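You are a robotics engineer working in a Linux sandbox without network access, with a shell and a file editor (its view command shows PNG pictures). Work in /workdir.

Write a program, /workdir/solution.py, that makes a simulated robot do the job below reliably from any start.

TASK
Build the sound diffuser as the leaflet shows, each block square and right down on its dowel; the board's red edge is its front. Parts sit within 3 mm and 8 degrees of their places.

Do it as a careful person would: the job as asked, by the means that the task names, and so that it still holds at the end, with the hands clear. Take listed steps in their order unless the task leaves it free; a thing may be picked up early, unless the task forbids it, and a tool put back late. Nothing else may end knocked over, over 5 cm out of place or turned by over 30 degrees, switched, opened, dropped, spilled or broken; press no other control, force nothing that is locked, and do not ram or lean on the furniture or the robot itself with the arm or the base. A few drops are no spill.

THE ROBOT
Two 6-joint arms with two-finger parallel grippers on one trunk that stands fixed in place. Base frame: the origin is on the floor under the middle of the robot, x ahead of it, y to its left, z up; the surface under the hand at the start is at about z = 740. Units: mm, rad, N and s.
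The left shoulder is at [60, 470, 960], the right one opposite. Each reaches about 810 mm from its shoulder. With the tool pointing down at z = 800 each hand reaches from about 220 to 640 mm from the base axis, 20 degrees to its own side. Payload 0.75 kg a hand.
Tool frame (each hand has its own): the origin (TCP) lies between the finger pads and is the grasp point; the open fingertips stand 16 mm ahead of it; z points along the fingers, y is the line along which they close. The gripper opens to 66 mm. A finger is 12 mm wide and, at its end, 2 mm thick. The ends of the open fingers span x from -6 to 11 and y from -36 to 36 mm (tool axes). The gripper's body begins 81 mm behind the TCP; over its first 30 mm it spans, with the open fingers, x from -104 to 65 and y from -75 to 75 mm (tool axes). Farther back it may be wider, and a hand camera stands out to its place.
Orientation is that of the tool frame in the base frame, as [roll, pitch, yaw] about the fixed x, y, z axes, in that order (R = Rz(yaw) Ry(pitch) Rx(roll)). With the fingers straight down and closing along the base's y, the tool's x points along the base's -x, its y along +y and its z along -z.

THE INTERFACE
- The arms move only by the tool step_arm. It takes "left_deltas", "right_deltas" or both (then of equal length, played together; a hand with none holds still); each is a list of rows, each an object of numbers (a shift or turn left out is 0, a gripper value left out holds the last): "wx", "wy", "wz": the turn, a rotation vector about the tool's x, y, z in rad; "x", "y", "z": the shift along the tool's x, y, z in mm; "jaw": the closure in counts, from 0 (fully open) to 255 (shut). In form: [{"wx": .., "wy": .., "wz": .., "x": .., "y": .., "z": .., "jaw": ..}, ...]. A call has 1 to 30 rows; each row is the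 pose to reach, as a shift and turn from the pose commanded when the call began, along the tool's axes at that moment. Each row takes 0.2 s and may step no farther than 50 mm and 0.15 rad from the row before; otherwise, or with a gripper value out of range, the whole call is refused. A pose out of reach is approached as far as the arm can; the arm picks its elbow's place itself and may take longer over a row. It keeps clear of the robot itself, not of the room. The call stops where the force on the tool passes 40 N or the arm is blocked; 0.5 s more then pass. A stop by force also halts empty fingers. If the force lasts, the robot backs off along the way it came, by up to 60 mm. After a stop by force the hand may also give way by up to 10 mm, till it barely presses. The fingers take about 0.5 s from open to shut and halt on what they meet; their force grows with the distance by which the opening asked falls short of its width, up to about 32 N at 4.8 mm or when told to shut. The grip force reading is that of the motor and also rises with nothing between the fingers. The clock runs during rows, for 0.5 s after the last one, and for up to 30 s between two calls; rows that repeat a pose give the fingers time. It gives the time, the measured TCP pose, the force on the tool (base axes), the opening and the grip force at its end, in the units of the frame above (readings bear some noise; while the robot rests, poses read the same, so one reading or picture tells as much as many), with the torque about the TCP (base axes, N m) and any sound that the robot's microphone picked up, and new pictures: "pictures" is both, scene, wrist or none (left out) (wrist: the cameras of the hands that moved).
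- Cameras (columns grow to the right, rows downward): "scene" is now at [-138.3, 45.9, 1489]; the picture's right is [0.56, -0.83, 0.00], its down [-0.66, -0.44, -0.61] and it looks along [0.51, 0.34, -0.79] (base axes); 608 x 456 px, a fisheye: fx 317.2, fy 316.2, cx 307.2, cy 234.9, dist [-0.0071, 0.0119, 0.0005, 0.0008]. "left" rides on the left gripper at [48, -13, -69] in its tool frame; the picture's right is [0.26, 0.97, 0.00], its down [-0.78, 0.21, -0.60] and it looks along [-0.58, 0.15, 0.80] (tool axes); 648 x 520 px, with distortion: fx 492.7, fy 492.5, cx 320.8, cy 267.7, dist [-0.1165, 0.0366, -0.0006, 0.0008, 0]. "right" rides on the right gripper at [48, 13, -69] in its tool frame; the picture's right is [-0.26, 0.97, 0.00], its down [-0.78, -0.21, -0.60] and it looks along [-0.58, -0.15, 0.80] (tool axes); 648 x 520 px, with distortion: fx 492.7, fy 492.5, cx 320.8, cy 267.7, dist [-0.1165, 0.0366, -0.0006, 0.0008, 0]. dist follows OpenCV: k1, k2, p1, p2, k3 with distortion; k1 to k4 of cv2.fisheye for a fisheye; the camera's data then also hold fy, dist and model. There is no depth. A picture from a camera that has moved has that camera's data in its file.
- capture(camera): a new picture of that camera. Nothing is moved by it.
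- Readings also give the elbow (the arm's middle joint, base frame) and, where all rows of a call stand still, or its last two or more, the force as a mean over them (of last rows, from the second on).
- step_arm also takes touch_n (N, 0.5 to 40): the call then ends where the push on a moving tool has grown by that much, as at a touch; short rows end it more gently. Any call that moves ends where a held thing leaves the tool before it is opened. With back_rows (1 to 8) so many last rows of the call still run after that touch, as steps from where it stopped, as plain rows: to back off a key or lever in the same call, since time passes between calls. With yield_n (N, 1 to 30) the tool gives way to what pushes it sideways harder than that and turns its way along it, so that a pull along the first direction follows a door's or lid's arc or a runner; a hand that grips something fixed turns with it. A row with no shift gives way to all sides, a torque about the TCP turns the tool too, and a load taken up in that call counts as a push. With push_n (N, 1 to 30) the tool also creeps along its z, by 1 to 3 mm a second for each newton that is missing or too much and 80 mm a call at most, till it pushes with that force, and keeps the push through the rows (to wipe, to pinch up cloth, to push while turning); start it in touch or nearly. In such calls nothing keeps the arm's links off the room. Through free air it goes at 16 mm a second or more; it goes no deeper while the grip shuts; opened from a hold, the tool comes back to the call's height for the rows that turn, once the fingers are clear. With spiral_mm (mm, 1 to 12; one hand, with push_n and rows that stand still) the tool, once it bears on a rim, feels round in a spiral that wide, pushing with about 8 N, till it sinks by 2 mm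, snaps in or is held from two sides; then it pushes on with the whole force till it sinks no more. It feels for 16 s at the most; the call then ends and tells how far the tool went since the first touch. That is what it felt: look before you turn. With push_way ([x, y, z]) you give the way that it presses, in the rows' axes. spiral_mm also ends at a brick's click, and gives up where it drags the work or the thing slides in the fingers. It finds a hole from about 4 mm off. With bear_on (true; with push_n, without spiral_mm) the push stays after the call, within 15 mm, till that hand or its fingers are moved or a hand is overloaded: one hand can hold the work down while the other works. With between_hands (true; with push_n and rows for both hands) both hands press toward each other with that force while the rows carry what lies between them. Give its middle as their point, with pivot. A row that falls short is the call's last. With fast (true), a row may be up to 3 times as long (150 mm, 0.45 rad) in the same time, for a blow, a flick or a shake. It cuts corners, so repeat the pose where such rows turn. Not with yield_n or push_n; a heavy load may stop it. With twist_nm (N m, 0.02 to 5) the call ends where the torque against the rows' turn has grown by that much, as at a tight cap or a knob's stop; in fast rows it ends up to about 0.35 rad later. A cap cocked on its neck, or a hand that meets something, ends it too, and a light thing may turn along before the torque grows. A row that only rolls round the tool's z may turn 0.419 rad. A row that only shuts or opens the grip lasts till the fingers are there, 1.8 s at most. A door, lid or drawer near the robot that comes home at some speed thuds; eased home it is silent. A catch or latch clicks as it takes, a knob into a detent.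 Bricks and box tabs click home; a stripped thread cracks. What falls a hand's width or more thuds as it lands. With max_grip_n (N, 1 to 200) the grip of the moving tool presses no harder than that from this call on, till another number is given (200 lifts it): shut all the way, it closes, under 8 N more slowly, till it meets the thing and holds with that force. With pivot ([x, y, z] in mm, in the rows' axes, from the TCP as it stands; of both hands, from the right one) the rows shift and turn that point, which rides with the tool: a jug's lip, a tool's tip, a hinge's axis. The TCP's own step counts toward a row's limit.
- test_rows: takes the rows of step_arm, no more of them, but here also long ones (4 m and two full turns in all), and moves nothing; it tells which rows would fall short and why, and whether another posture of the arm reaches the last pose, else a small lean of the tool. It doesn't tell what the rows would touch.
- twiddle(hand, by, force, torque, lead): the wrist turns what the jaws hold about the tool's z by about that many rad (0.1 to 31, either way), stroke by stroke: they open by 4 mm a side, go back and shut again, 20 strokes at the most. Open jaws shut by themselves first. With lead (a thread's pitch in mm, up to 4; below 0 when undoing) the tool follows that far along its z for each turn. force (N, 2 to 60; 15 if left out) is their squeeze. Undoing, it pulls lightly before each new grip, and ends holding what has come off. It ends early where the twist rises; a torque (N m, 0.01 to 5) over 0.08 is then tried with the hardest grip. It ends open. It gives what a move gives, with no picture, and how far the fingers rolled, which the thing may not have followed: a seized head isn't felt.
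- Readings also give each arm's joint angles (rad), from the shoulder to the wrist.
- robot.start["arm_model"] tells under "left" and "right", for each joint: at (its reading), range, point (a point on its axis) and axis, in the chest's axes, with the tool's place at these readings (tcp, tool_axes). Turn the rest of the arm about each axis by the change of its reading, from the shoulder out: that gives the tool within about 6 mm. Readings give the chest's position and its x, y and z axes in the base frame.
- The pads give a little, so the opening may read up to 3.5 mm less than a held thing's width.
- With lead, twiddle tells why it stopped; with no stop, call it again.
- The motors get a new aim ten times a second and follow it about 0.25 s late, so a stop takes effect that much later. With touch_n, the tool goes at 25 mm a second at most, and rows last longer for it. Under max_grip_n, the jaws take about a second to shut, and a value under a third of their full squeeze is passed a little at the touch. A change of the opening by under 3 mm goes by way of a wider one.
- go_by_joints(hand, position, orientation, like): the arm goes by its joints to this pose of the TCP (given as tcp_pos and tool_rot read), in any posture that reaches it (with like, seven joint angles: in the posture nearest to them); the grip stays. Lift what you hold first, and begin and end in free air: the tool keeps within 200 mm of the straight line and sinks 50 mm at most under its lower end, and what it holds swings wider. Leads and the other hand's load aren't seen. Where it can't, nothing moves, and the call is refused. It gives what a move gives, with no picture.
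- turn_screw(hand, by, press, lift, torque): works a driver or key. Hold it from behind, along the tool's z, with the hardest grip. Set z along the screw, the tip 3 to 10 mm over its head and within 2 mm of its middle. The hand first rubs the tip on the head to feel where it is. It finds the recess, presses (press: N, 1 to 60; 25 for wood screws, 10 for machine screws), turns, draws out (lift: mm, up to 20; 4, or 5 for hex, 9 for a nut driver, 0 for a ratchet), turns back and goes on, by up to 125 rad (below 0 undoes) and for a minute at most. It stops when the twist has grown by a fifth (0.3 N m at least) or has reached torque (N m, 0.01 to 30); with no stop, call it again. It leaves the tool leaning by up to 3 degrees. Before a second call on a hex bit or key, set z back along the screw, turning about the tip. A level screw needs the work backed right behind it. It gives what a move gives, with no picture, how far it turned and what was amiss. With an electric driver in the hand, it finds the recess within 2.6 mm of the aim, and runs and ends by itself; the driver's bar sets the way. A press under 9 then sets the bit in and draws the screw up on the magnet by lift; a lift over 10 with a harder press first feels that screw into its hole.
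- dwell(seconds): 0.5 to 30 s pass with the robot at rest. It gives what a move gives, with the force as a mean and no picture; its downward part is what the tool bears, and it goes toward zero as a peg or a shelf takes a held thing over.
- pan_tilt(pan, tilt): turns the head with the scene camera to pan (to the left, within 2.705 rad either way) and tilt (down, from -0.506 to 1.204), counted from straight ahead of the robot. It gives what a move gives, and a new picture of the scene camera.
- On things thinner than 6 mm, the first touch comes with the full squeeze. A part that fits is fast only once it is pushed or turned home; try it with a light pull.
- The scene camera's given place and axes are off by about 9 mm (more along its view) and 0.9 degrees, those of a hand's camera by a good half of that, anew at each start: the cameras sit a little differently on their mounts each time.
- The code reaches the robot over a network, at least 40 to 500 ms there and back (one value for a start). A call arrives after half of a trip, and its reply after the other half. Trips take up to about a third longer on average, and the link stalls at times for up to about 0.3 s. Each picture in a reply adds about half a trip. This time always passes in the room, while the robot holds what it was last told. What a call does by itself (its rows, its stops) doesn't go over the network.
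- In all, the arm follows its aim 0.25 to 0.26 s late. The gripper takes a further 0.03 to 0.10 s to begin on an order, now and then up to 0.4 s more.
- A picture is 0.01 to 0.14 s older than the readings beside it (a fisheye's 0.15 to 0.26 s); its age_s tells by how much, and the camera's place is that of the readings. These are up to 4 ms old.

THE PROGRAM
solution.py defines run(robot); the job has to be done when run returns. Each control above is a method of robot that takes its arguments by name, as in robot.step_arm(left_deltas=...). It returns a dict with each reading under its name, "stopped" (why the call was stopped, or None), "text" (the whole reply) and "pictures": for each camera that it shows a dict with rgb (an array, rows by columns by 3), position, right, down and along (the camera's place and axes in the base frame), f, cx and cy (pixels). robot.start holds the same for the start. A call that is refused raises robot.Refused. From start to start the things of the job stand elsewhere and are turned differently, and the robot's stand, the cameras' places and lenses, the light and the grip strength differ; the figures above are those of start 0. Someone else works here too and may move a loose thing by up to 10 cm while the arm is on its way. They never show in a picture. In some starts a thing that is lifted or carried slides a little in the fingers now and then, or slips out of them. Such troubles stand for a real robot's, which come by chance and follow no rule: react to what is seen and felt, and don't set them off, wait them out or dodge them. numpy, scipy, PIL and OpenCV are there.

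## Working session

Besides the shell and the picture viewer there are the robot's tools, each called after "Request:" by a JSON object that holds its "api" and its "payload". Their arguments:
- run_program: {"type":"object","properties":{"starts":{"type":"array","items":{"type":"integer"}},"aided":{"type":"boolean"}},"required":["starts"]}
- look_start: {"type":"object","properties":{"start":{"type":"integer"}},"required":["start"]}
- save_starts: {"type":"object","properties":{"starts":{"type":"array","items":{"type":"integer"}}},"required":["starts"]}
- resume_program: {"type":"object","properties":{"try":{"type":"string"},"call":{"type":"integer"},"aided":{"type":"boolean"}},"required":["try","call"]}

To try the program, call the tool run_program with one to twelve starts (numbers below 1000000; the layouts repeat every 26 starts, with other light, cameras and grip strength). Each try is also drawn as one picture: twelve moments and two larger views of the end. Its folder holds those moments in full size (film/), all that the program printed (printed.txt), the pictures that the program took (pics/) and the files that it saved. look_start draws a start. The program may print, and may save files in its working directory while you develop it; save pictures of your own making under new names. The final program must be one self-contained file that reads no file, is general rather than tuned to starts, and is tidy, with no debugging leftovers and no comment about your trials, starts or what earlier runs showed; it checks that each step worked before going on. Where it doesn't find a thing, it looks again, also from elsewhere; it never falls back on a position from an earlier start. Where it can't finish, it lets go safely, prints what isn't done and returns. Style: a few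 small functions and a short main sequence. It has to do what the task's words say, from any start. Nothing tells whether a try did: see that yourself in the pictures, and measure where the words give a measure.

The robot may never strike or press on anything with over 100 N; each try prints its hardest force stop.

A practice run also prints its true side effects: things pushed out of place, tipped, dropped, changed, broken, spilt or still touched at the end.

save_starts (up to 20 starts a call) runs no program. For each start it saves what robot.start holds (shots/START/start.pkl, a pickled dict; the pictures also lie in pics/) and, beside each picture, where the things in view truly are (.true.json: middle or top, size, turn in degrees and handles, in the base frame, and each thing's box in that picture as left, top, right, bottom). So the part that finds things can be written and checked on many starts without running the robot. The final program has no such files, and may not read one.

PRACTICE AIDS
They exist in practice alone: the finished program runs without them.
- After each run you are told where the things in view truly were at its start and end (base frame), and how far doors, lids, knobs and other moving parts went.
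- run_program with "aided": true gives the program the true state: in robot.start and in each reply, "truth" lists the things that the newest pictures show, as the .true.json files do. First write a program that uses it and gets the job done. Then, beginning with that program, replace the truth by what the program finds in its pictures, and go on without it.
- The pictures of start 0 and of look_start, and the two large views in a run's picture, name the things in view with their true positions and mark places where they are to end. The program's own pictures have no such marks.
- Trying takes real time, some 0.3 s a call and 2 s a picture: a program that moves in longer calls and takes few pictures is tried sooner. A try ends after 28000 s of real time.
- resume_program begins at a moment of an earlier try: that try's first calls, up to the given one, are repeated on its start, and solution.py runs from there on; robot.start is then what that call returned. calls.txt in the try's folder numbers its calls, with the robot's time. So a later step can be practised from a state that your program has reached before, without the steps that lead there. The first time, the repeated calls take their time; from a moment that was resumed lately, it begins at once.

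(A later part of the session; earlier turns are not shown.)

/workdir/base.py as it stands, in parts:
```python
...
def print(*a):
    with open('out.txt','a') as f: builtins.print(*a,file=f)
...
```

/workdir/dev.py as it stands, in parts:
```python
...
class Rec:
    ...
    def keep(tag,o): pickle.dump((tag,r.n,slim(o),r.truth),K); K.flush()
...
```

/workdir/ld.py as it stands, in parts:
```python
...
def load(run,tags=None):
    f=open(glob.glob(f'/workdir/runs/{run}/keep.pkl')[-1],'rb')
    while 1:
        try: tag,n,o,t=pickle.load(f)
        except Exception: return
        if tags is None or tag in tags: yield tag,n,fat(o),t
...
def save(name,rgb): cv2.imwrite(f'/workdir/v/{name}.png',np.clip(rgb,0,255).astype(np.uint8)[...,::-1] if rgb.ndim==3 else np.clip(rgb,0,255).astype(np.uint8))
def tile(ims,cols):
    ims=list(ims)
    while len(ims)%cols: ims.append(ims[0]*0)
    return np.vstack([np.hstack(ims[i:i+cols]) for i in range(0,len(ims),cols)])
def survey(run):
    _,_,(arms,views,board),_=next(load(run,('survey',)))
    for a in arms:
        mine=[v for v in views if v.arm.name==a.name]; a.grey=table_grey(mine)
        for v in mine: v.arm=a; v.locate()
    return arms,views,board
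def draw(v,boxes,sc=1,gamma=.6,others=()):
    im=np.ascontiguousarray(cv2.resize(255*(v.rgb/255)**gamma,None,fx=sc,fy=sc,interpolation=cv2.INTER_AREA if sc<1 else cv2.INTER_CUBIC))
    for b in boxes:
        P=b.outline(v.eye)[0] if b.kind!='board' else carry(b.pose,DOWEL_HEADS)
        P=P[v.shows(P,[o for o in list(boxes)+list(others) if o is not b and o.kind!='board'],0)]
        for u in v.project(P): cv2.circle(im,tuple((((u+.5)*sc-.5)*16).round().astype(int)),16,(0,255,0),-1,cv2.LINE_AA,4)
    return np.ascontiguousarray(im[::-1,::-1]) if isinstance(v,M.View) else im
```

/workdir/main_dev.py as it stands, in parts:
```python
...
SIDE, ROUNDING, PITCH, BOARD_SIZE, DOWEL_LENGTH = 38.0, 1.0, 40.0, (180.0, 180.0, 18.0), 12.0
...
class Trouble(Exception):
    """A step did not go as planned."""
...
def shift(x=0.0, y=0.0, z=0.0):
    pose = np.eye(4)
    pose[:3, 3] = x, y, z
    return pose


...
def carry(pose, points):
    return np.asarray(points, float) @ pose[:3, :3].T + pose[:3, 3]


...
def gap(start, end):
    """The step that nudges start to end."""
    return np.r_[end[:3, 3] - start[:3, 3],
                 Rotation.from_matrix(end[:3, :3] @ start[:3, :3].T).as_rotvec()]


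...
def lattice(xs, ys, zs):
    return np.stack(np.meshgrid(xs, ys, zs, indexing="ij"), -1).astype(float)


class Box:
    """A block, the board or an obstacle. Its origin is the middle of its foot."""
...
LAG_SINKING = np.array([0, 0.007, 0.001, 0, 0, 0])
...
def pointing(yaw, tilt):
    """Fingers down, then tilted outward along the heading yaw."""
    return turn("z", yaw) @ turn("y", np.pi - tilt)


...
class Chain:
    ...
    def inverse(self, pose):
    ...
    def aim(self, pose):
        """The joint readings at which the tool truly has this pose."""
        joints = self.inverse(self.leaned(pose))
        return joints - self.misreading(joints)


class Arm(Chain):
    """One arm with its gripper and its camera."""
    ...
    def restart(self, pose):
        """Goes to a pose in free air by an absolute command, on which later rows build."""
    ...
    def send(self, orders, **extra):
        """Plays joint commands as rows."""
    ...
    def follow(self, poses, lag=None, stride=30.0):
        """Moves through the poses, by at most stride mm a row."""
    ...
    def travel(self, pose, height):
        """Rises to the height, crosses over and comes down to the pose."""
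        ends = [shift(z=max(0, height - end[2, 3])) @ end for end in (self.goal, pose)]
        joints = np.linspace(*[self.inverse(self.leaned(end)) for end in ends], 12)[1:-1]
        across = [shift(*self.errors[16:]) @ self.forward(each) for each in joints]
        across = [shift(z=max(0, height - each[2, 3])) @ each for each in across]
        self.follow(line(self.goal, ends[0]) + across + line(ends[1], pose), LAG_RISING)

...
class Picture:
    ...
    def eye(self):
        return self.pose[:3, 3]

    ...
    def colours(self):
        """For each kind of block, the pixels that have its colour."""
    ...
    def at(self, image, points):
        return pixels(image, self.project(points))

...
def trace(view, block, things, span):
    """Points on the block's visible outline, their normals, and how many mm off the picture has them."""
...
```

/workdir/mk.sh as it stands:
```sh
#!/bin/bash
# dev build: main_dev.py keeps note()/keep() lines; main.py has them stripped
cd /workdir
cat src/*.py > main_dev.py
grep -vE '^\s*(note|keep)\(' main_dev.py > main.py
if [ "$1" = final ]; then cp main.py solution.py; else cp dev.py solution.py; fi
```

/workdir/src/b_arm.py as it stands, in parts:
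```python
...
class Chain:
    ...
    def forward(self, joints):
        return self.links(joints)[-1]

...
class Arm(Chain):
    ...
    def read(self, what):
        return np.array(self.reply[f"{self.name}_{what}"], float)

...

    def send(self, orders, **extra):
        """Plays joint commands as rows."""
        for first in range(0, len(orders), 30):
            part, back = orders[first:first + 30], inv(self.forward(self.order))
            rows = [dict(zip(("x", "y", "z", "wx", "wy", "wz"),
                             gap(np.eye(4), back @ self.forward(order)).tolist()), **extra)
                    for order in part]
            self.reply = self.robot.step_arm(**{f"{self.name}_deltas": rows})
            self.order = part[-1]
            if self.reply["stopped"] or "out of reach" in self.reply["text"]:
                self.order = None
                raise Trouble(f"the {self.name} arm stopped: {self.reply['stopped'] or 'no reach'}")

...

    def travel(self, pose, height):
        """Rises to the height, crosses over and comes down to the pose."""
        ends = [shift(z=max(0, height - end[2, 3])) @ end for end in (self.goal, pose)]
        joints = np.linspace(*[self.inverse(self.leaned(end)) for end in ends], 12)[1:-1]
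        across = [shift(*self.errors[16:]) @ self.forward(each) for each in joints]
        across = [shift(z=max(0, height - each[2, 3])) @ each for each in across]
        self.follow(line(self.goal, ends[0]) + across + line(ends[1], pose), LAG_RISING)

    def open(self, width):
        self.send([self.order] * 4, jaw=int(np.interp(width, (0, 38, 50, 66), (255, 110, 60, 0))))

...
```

```bash
cd /workdir && cat > t1.py <<'EOF'
from ld import *
out=next(load(f'013_start3'))[2]
for h in range(4):
    o=out[h*44:(h+1)*44]; k=np.array([x[0] for x in o]); q=np.array([x[1] for x in o]); c=np.array([x[2] for x in o])
    print(h,'cmd at 22',c[22]); print('k ',''.join(f'{x:4d}' for x in k))
    for j in ((1,2,4),(0,3,5),(1,2,4),(1,2,4))[h]: print(j,'',''.join(f'{round(x):4d}' for x in q[:,j]))
EOF
python3 t1.py
```

```text
0 cmd at 22 [   0.1    56.03 -103.75   -0.     47.71    0.1 ]
k     0   1   2   3   4   5   6   7   8   9  10  11  12  13  14  15  16  17  18  19  20  21  22  21  20  19  18  17  16  15  14  13  12  11  10   9   8   7   6   5   4   3   2   1
1     3   7   7  10  12  12  19  19  24  28  28  31  35  37  37  44  44  47  49  51  54  56  59  59  59  59  61  61  61  61  61  61  59  59  59  59  59  58  58  58  56  56  56  52
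2     9   9   9   6   4   2 -12 -12 -19 -26 -27 -31 -36 -38 -40 -55 -55 -59 -64 -66 -75 -75 -82 -83 -85 -85 -83 -71 -68 -68 -66 -61 -54 -54 -41 -41 -33 -33 -22 -22 -22 -10  -8  -1
4    -3  -3  -3  -3  -3  -3   4   5   7   9  11  12  16  16  16  25  25  25  28  30  33  33  37  37  37  37  37  33  33  32  32  28  26  26  21  21  16  16  11  11  11   5   5   2
1 cmd at 22 [-20.15   0.81  -1.48   0.16   0.68 -20.17]
k     0   1   2   3   4   5   6   7   8   9  10  11  12  13  14  15  16  17  18  19  20  21  22  21  20  19  18  17  16  15  14  13  12  11  10   9   8   7   6   5   4   3   2   1
0     0   0   0   0   0   0   0  -4  -4  -4  -6  -6  -6  -9  -9  -9 -11 -13 -13 -13 -14 -14 -16 -18 -18 -18 -18 -18 -16 -16 -16 -14 -13 -13 -11 -11  -9  -9  -7  -7  -7  -6  -4  -4
3     0   0   0   0   0   0   0   0   0   0   0   0   0   0   0   0   0   0  -2  -2  -2  -2  -2  -2  -2  -2  -2  -2  -2  -2  -2  -2  -2  -2  -2  -2  -2  -2  -2  -2  -2  -2  -2  -2
5    -2  -2  -2  -2  -2  -2  -2  -4  -4  -4  -7  -7  -7  -9  -9 -11 -12 -12 -12 -14 -16 -16 -19 -19 -19 -19 -19 -18 -18 -16 -16 -14 -14 -14 -12 -11  -9  -9  -7  -7  -7  -5  -4  -4
2 cmd at 22 [ -0.06 -30.54  56.25   0.18 -58.71  -0.09]
k     0   1   2   3   4   5   6   7   8   9  10  11  12  13  14  15  16  17  18  19  20  21  22  21  20  19  18  17  16  15  14  13  12  11  10   9   8   7   6   5   4   3   2   1
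1     9  10  10  10  10  10  10  10  10  12  12  12  12  12  10  10  10  10  10  10  10  10   9   9   9   9   9   7   7   7   7   7   7   7   7   7   7   7   7   7   7   9   9   9
2     0   0   9   9   9  11  11  18  18  20  20  20  20  34  34  34  35  35  44  44  46  46  58  58  58  58  56  56  55  55  42  41  41  41  39  39  39  21  21  20  20  20  20  20
4     4   4  -5  -5  -5  -7  -7 -17 -17 -17 -17 -17 -19 -33 -33 -35 -35 -35 -44 -44 -44 -44 -59 -59 -54 -54 -54 -54 -52 -52 -37 -37 -35 -35 -35 -35 -35 -17 -17 -17 -16 -16 -16 -16
3 cmd at 22 [  0.    16.12  44.5   -0.   -60.61   0.  ]
k     0   1   2   3   4   5   6   7   8   9  10  11  12  13  14  15  16  17  18  19  20  21  22  21  20  19  18  17  16  15  14  13  12  11  10   9   8   7   6   5   4   3   2   1
1    12  12  14  14  14  14  16  16  16  16  17  17  17  17  19  21  21  23  23  23  24  26  26  26  26  28  28  28  28  28  28  28  28  30  30  30  30  30  30  30  30  30  30  30
2   -12  -7  -3   2   7   7   9  13  13  16  18  25  25  25  27  27  27  35  35  35  39  41  41  42  42  42  42  41  41  39  39  35  32  30  30  27  23  20  20  20  14  14  11  11
4    11   7   4  -2  -5  -7 -10 -12 -16 -21 -23 -28 -28 -30 -33 -35 -37 -44 -44 -47 -50 -52 -56 -56 -56 -54 -54 -50 -50 -45 -44 -38 -35 -35 -33 -28 -24 -21 -21 -19 -12 -12  -9  -7
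```

```bash
cd /workdir
cat > src/z_main.py <<'EOF'
def run(robot):
    arm = Arm(robot, "left")
    arm.restart(arm.rest)
    out = []
    tip = np.array([0, 0, 70.0])
    for pose in (shift(480, 120, 900) @ pointing(-0.7, 0.0), shift(560, 100, 900) @ pointing(0, 0.45), shift(400, 150, 880) @ pointing(-1.57, 0.1), shift(580, 50, 880) @ pointing(-1.57, 0.7)):
      for slack in (np.array([12, 55, 30, 20, 25, 15]) * 1e-3, np.array([20, 70, 50, 40, 50, 25]) * 1e-3):
        arm.travel(shift(z=30) @ pose, 930)
        arm.follow([pose], LAG_SINKING)
        goal = arm.aim(pose)
        way = np.where(arm.aim(shift(z=-8) @ pose) < goal - 1e-3, -1, 1)
        def log(pose):
            out.append(np.r_[carry(arm.pose, tip) - carry(pose, tip), (arm.inverse(arm.pose) - arm.inverse(pose)) * 1000])
        log(pose)
        for k in range(7):
            arm.lag = arm.lag + (arm.inverse(arm.pose) - arm.inverse(pose)) * (0 if k == 0 else 1 if k < 3 else 0.5)
            order = goal - arm.lag
            arm.send([order - slack * way] * 2 + [order - slack * way / 2] + [order] * 2)
            log(pose)
        for z in (4, 8, 16):
            arm.follow([shift(z=-z) @ pose])
            log(shift(z=-z) @ pose)
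    keep("out", out)
EOF
./mk.sh
```

```text
(no output)
```

Request:
{"api": "run_program", "payload": {"starts": [3], "aided": true}}

```text
start 3: the program ran to its end; ended at 29 s after 16 calls; force stops 0; side effects: none; picture: runs/014_start3/film.png
truly, at the start (base frame, mm): dowelled board middle [512.0, 137.0, 755.0], turned -90.0 degrees; short cream block middle [358.0, 242.0, 752.0], turned -98.0 degrees; short cream block middle [302.0, 47.0, 752.0], turned -102.0 degrees; short cream block middle [354.0, -75.0, 752.0], turned -70.0 degrees; short cream block middle [287.0, 316.0, 752.0], turned -119.0 degrees; teal block middle [364.0, 157.0, 777.0], turned -80.0 degrees; teal block middle [305.0, 108.0, 777.0], turned -92.0 degrees; orange block middle [548.0, 0.0, 765.0], turned -78.0 degrees; teal block middle [548.0, 350.0, 777.0], turned -95.0 degrees; teal block middle [419.0, 264.0, 777.0], turned -80.0 degrees; tall brown block middle [477.0, -4.0, 790.0], turned -68.0 degrees; orange block middle [429.0, -124.0, 765.0], turned -57.0 degrees; orange block middle [492.0, 293.0, 765.0], turned 176.0 degrees; tall brown block middle [640.0, 177.0, 790.0], turned -84.0 degrees; tall brown block middle [614.0, -9.0, 790.0], turned -69.0 degrees; tall brown block middle [607.0, -88.0, 790.0], turned -91.0 degrees
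truly, at the end (base frame, mm): dowelled board middle [512.0, 137.0, 755.0], turned -90.0 degrees; short cream block middle [358.0, 242.0, 752.0], turned -98.0 degrees; short cream block middle [302.0, 47.0, 752.0], turned -102.0 degrees; short cream block middle [354.0, -75.0, 752.0], turned -70.0 degrees; short cream block middle [287.0, 316.0, 752.0], turned -119.0 degrees; teal block middle [364.0, 157.0, 777.0], turned -80.0 degrees; teal block middle [305.0, 108.0, 777.0], turned -92.0 degrees; orange block middle [548.0, 0.0, 765.0], turned -78.0 degrees; teal block middle [548.0, 350.0, 777.0], turned -95.0 degrees; teal block middle [419.0, 264.0, 777.0], turned -80.0 degrees; tall brown block middle [477.0, -4.0, 790.0], turned -68.0 degrees; orange block middle [429.0, -124.0, 765.0], turned -57.0 degrees; orange block middle [492.0, 293.0, 765.0], turned 176.0 degrees; tall brown block middle [640.0, 177.0, 790.0], turned -84.0 degrees; tall brown block middle [614.0, -9.0, 790.0], turned -69.0 degrees; tall brown block middle [607.0, -88.0, 790.0], turned -91.0 degrees
CRASH k.py", line 53, in _answer
Refused: row 1 steps farther than a row can; nothing moved
```

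```bash
cd /workdir && cat > t1.py <<'EOF'
from ld import *
out=np.array(next(load(sys.argv[1]))[2]).reshape(8,-1,9)
for o in out:
    print(' | '.join(' '.join(f'{x:4.1f}' for x in r[:3]) for r in o))
print(out[0,:,3:].round().astype(int).T); print(out[1,:,3:].round().astype(int).T)
EOF
python3 t1.py 014_start3
```

```text
Traceback (most recent call last):
  File "/workdir/t1.py", line 2, in <module>
    out=np.array(next(load(sys.argv[1]))[2]).reshape(8,-1,9)
                 ~~~~^^^^^^^^^^^^^^^^^^^
StopIteration
```

```bash
cd /workdir && python3 - <<'EOF'
s=open('src/b_arm.py').read()
a=s.index('    def send(self'); b=s.index('    def travel(self')
s=s[:a]+'''    def strides(self, start, end):
        """Joint commands from start to end, each within one row of the last."""
        for count in itertools.count(1):
            orders = np.linspace(start, end, count + 1)
            frames = [self.forward(order) for order in orders]
            steps = np.array([gap(a, b) for a, b in zip(frames, frames[1:])])
            if np.all(norm(steps.reshape(-1, 2, 3), axis=2) < [30, 0.14]):
                return list(orders[1:])

    def send(self, orders, **extra):
        """Plays joint commands as rows."""
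        orders = [order for pair in zip([self.order] + orders, orders) for order in self.strides(*pair)]
        for first in range(0, len(orders), 30):
            part, back = orders[first:first + 30], inv(self.forward(self.order))
            rows = [dict(zip(("x", "y", "z", "wx", "wy", "wz"),
                             gap(np.eye(4), back @ self.forward(order)).tolist()), **extra)
                    for order in part]
            self.reply = self.robot.step_arm(**{f"{self.name}_deltas": rows})
            self.order = part[-1]
            if self.reply["stopped"] or "out of reach" in self.reply["text"]:
                self.order = None
                raise Trouble(f"the {self.name} arm stopped: {self.reply['stopped'] or 'no reach'}")

    def follow(self, poses, lag=None):
        self.lag, self.goal = self.lag if lag is None else lag, poses[-1]
        self.send([self.aim(pose) - self.lag for pose in poses + poses[-1:]])

'''+s[b:]
open('src/b_arm.py','w').write(s)
EOF
./mk.sh
```

```text
(no output)
```

Request:
{"api": "run_program", "payload": {"starts": [3], "aided": true}}

```text
start 3: the program ran to its end; ended at 187 s after 97 calls; force stops 0; side effects: none; picture: runs/015_start3/film.png
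truly, at the start (base frame, mm): dowelled board middle [512.0, 137.0, 755.0], turned -90.0 degrees; short cream block middle [358.0, 242.0, 752.0], turned -98.0 degrees; short cream block middle [302.0, 47.0, 752.0], turned -102.0 degrees; short cream block middle [354.0, -75.0, 752.0], turned -70.0 degrees; short cream block middle [287.0, 316.0, 752.0], turned -119.0 degrees; teal block middle [364.0, 157.0, 777.0], turned -80.0 degrees; teal block middle [305.0, 108.0, 777.0], turned -92.0 degrees; orange block middle [548.0, 0.0, 765.0], turned -78.0 degrees; teal block middle [548.0, 350.0, 777.0], turned -95.0 degrees; teal block middle [419.0, 264.0, 777.0], turned -80.0 degrees; tall brown block middle [477.0, -4.0, 790.0], turned -68.0 degrees; orange block middle [429.0, -124.0, 765.0], turned -57.0 degrees; orange block middle [492.0, 293.0, 765.0], turned 176.0 degrees; tall brown block middle [640.0, 177.0, 790.0], turned -84.0 degrees; tall brown block middle [614.0, -9.0, 790.0], turned -69.0 degrees; tall brown block middle [607.0, -88.0, 790.0], turned -91.0 degrees
truly, at the end (base frame, mm): dowelled board middle [512.0, 137.0, 755.0], turned -90.0 degrees; short cream block middle [358.0, 242.0, 752.0], turned -98.0 degrees; short cream block middle [302.0, 47.0, 752.0], turned -102.0 degrees; short cream block middle [354.0, -75.0, 752.0], turned -70.0 degrees; short cream block middle [287.0, 316.0, 752.0], turned -119.0 degrees; teal block middle [364.0, 157.0, 777.0], turned -80.0 degrees; teal block middle [305.0, 108.0, 777.0], turned -92.0 degrees; orange block middle [548.0, 0.0, 765.0], turned -78.0 degrees; teal block middle [548.0, 350.0, 777.0], turned -95.0 degrees; teal block middle [419.0, 264.0, 777.0], turned -80.0 degrees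; tall brown block middle [477.0, -4.0, 790.0], turned -68.0 degrees; orange block middle [429.0, -124.0, 765.0], turned -57.0 degrees; orange block middle [492.0, 293.0, 765.0], turned 176.0 degrees; tall brown block middle [640.0, 177.0, 790.0], turned -84.0 degrees; tall brown block middle [614.0, -9.0, 790.0], turned -69.0 degrees; tall brown block middle [607.0, -88.0, 790.0], turned -91.0 degrees
```

```bash
cd /workdir && python3 t1.py 015_start3
```

```text
-1.5 -0.0  0.4 |  0.4  1.9  0.9 | -0.2  0.7 -0.4 |  0.7 -0.2  0.1 |  0.4 -0.1  0.3 | -0.7 -0.3 -0.6 |  0.1 -0.5  0.1 |  0.4  0.5  0.5 | -0.1  0.1  1.1 |  0.3 -0.2  0.6 |  0.5 -0.4  1.1
-1.4  1.1 -3.2 |  0.7  2.8 -0.9 | -0.4 -0.9  1.2 |  0.1  0.7 -0.2 |  0.5  0.0  0.8 | -0.1 -0.0  0.5 | -0.2  0.7 -0.5 |  0.2 -0.1  0.2 |  0.5 -0.3  0.5 |  0.1 -0.6  0.4 |  0.1 -0.8  1.2
-0.2  0.9  0.8 |  0.2  2.0 -1.1 |  0.0 -0.4 -1.3 | -0.1 -0.0  2.9 |  0.7  0.1  1.2 | -1.4  0.1 -1.0 | -0.0  0.3 -1.0 |  0.6  0.2 -0.1 |  0.5  0.0  1.1 |  0.1 -0.0  0.9 |  0.3 -0.6  1.2
-1.3  0.3 -1.4 |  0.2  2.2  0.5 |  0.3  0.9 -0.6 | -0.7 -0.3 -1.6 | -0.5 -0.8  0.6 |  0.0 -1.0  0.7 | -1.0 -0.5 -1.3 |  0.6  0.8 -0.8 |  0.0  1.2 -1.1 |  0.2  0.4  0.5 |  0.0  0.2  0.3
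 0.5 -0.3  0.9 |  1.5  0.9  1.5 | -0.4  0.7  0.1 |  1.2  0.7  0.5 | -0.2 -1.0 -0.5 | -0.6  0.9 -0.2 | -0.1  0.4 -0.1 |  0.5 -0.2  0.7 | -0.3 -0.4  0.3 |  0.6 -1.1  0.4 | -0.0 -0.6  0.5
-0.1  0.2  1.5 |  1.8  1.1  1.7 | -0.6  1.0 -0.5 |  0.7  0.1  0.5 |  0.1 -0.0  0.4 |  0.6 -0.0  0.6 |  0.4 -0.2  0.2 | -1.7 -0.0 -1.3 | -1.6 -0.3 -0.5 | -1.4 -1.0 -0.5 | -1.9 -0.4 -0.3
-2.2 -0.0 -3.8 |  0.3  3.8 -3.3 |  0.7 -0.8  1.7 | -1.2  1.2 -2.5 |  0.0  0.5 -0.2 |  1.1  0.4 -3.6 | -0.1 -0.2 -1.6 | -0.5 -0.3 -0.3 | -0.2 -0.7  3.2 | -0.0 -0.9  4.0 | -1.4 -0.4 -0.0
-1.1  1.5 -4.0 |  0.5  3.0 -3.5 | -0.9  1.1 -2.7 |  1.5 -0.7  3.4 | -0.2 -0.3  0.3 |  0.7 -0.0  1.9 |  0.6 -0.2 -0.4 | -0.4  0.0  0.3 | -0.3 -0.1  0.7 | -0.3 -0.4  1.3 | -0.1 -0.7  1.2
[[  2  -4   0   2   1   0   1  -1   0   0   0]
 [  1  -2  -5   3   2  -1   6  -3  -4  -1   0]
 [ -3   1  11  -6  -4   4 -11   4   4   0  -3]
 [ -1   2  -2  -6  -2   2  -2  -1  -1  -1  -1]
 [  7   3  -8   3   2  -3   8  -3  -2  -1   1]
 [  1  -6   1   3   4  -3   0   7   6   6   6]]
[[ 0 -4  1  0  0  2 -1  1  1  1  1]
 [ 0  0 -2 -2 -4  2  4 -5 -4 -1 -1]
 [11  4  0  4  4 -5 -6  9  5  0 -3]
 [ 0 -2  2 -2 -2 -4  0 -2 -2  0  0]
 [-6  1  0 -2 -5  5  7 -9 -6 -1  1]
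 [ 1  0 -3  3  2 -4  3  2  2  2  2]]
```

```bash
cd /workdir && cat > t1.py <<'EOF'
from ld import *
ims=[]
for s in (3,5,7,10,12,21):
    arms,views,board=survey(f'011_start{s}'); F=pickle.load(open(f'runs/011_start{s}/F.pkl','rb'))
    R=[]
    for v in views:
        if v.sight is None: continue
        b=Box('board',v.pose@inv(v.sight),BOARD_SIZE)
        dark=(cv2.GaussianBlur(v.rgb,(0,0),1.2)/v.grey)
        top=np.median(v.at(dark.astype(np.float32),carry(b.pose,lattice([-80,-40,0,40,80],[-40,0,40,80],[18]).reshape(-1,3))),0)
        v.colours['board']=None
        P,N,O=trace(v,b,F,3); L=carry(inv(b.pose),P); red=L[:,1]<-88
        R+= [(L[i,2]>9,red[i],O[i]) for i in range(len(O))]
    R=np.array(R); 
    print(s,top,[(np.isfinite(o).mean().round(2).item(),np.percentile(o[np.isfinite(o)],[16,50,84]).round(2).tolist()) for a in (1,0) for r in (0,1) for o in [R[(R[:,0]==a)&(R[:,1]==r),2]] if len(o)>3])
    ims.append(draw(views[3],[board],0.6,0.8))
save('a',tile(ims,3))
EOF
python3 t1.py
```

```text
3 [0.73 0.71 0.71] [(1.0, [-0.13, 0.08, 0.31]), (1.0, [-0.41, -0.25, 0.11]), (1.0, [-0.84, -0.29, 0.27]), (1.0, [-0.54, -0.3, 0.03])]
5 [0.69 0.67 0.68] [(1.0, [-0.02, 0.1, 0.31]), (1.0, [-0.24, -0.11, 0.01]), (0.99, [-0.29, 0.16, 1.56]), (1.0, [-0.76, -0.59, -0.2])]
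7 [0.77 0.74 0.74] [(1.0, [-0.07, 0.07, 0.34]), (1.0, [-0.12, 0.09, 0.22]), (1.0, [-0.65, -0.36, -0.03]), (1.0, [-0.4, -0.07, 0.14])]
10 [0.73 0.71 0.71] [(1.0, [-0.06, 0.07, 0.29]), (1.0, [-0.14, 0.01, 0.15]), (1.0, [-0.67, -0.37, -0.0]), (1.0, [-0.45, -0.16, 0.1])]
12 [0.74 0.72 0.72] [(1.0, [-0.08, 0.06, 0.23]), (1.0, [-0.15, 0.01, 0.16]), (1.0, [-0.75, -0.63, -0.04]), (1.0, [-0.46, -0.21, 0.0])]
21 [0.59 0.57 0.58] [(1.0, [-0.1, 0.07, 0.27]), (1.0, [-0.3, -0.15, 0.0]), (0.98, [-0.67, -0.45, -0.15]), (1.0, [-0.43, -0.17, 0.05])]
```

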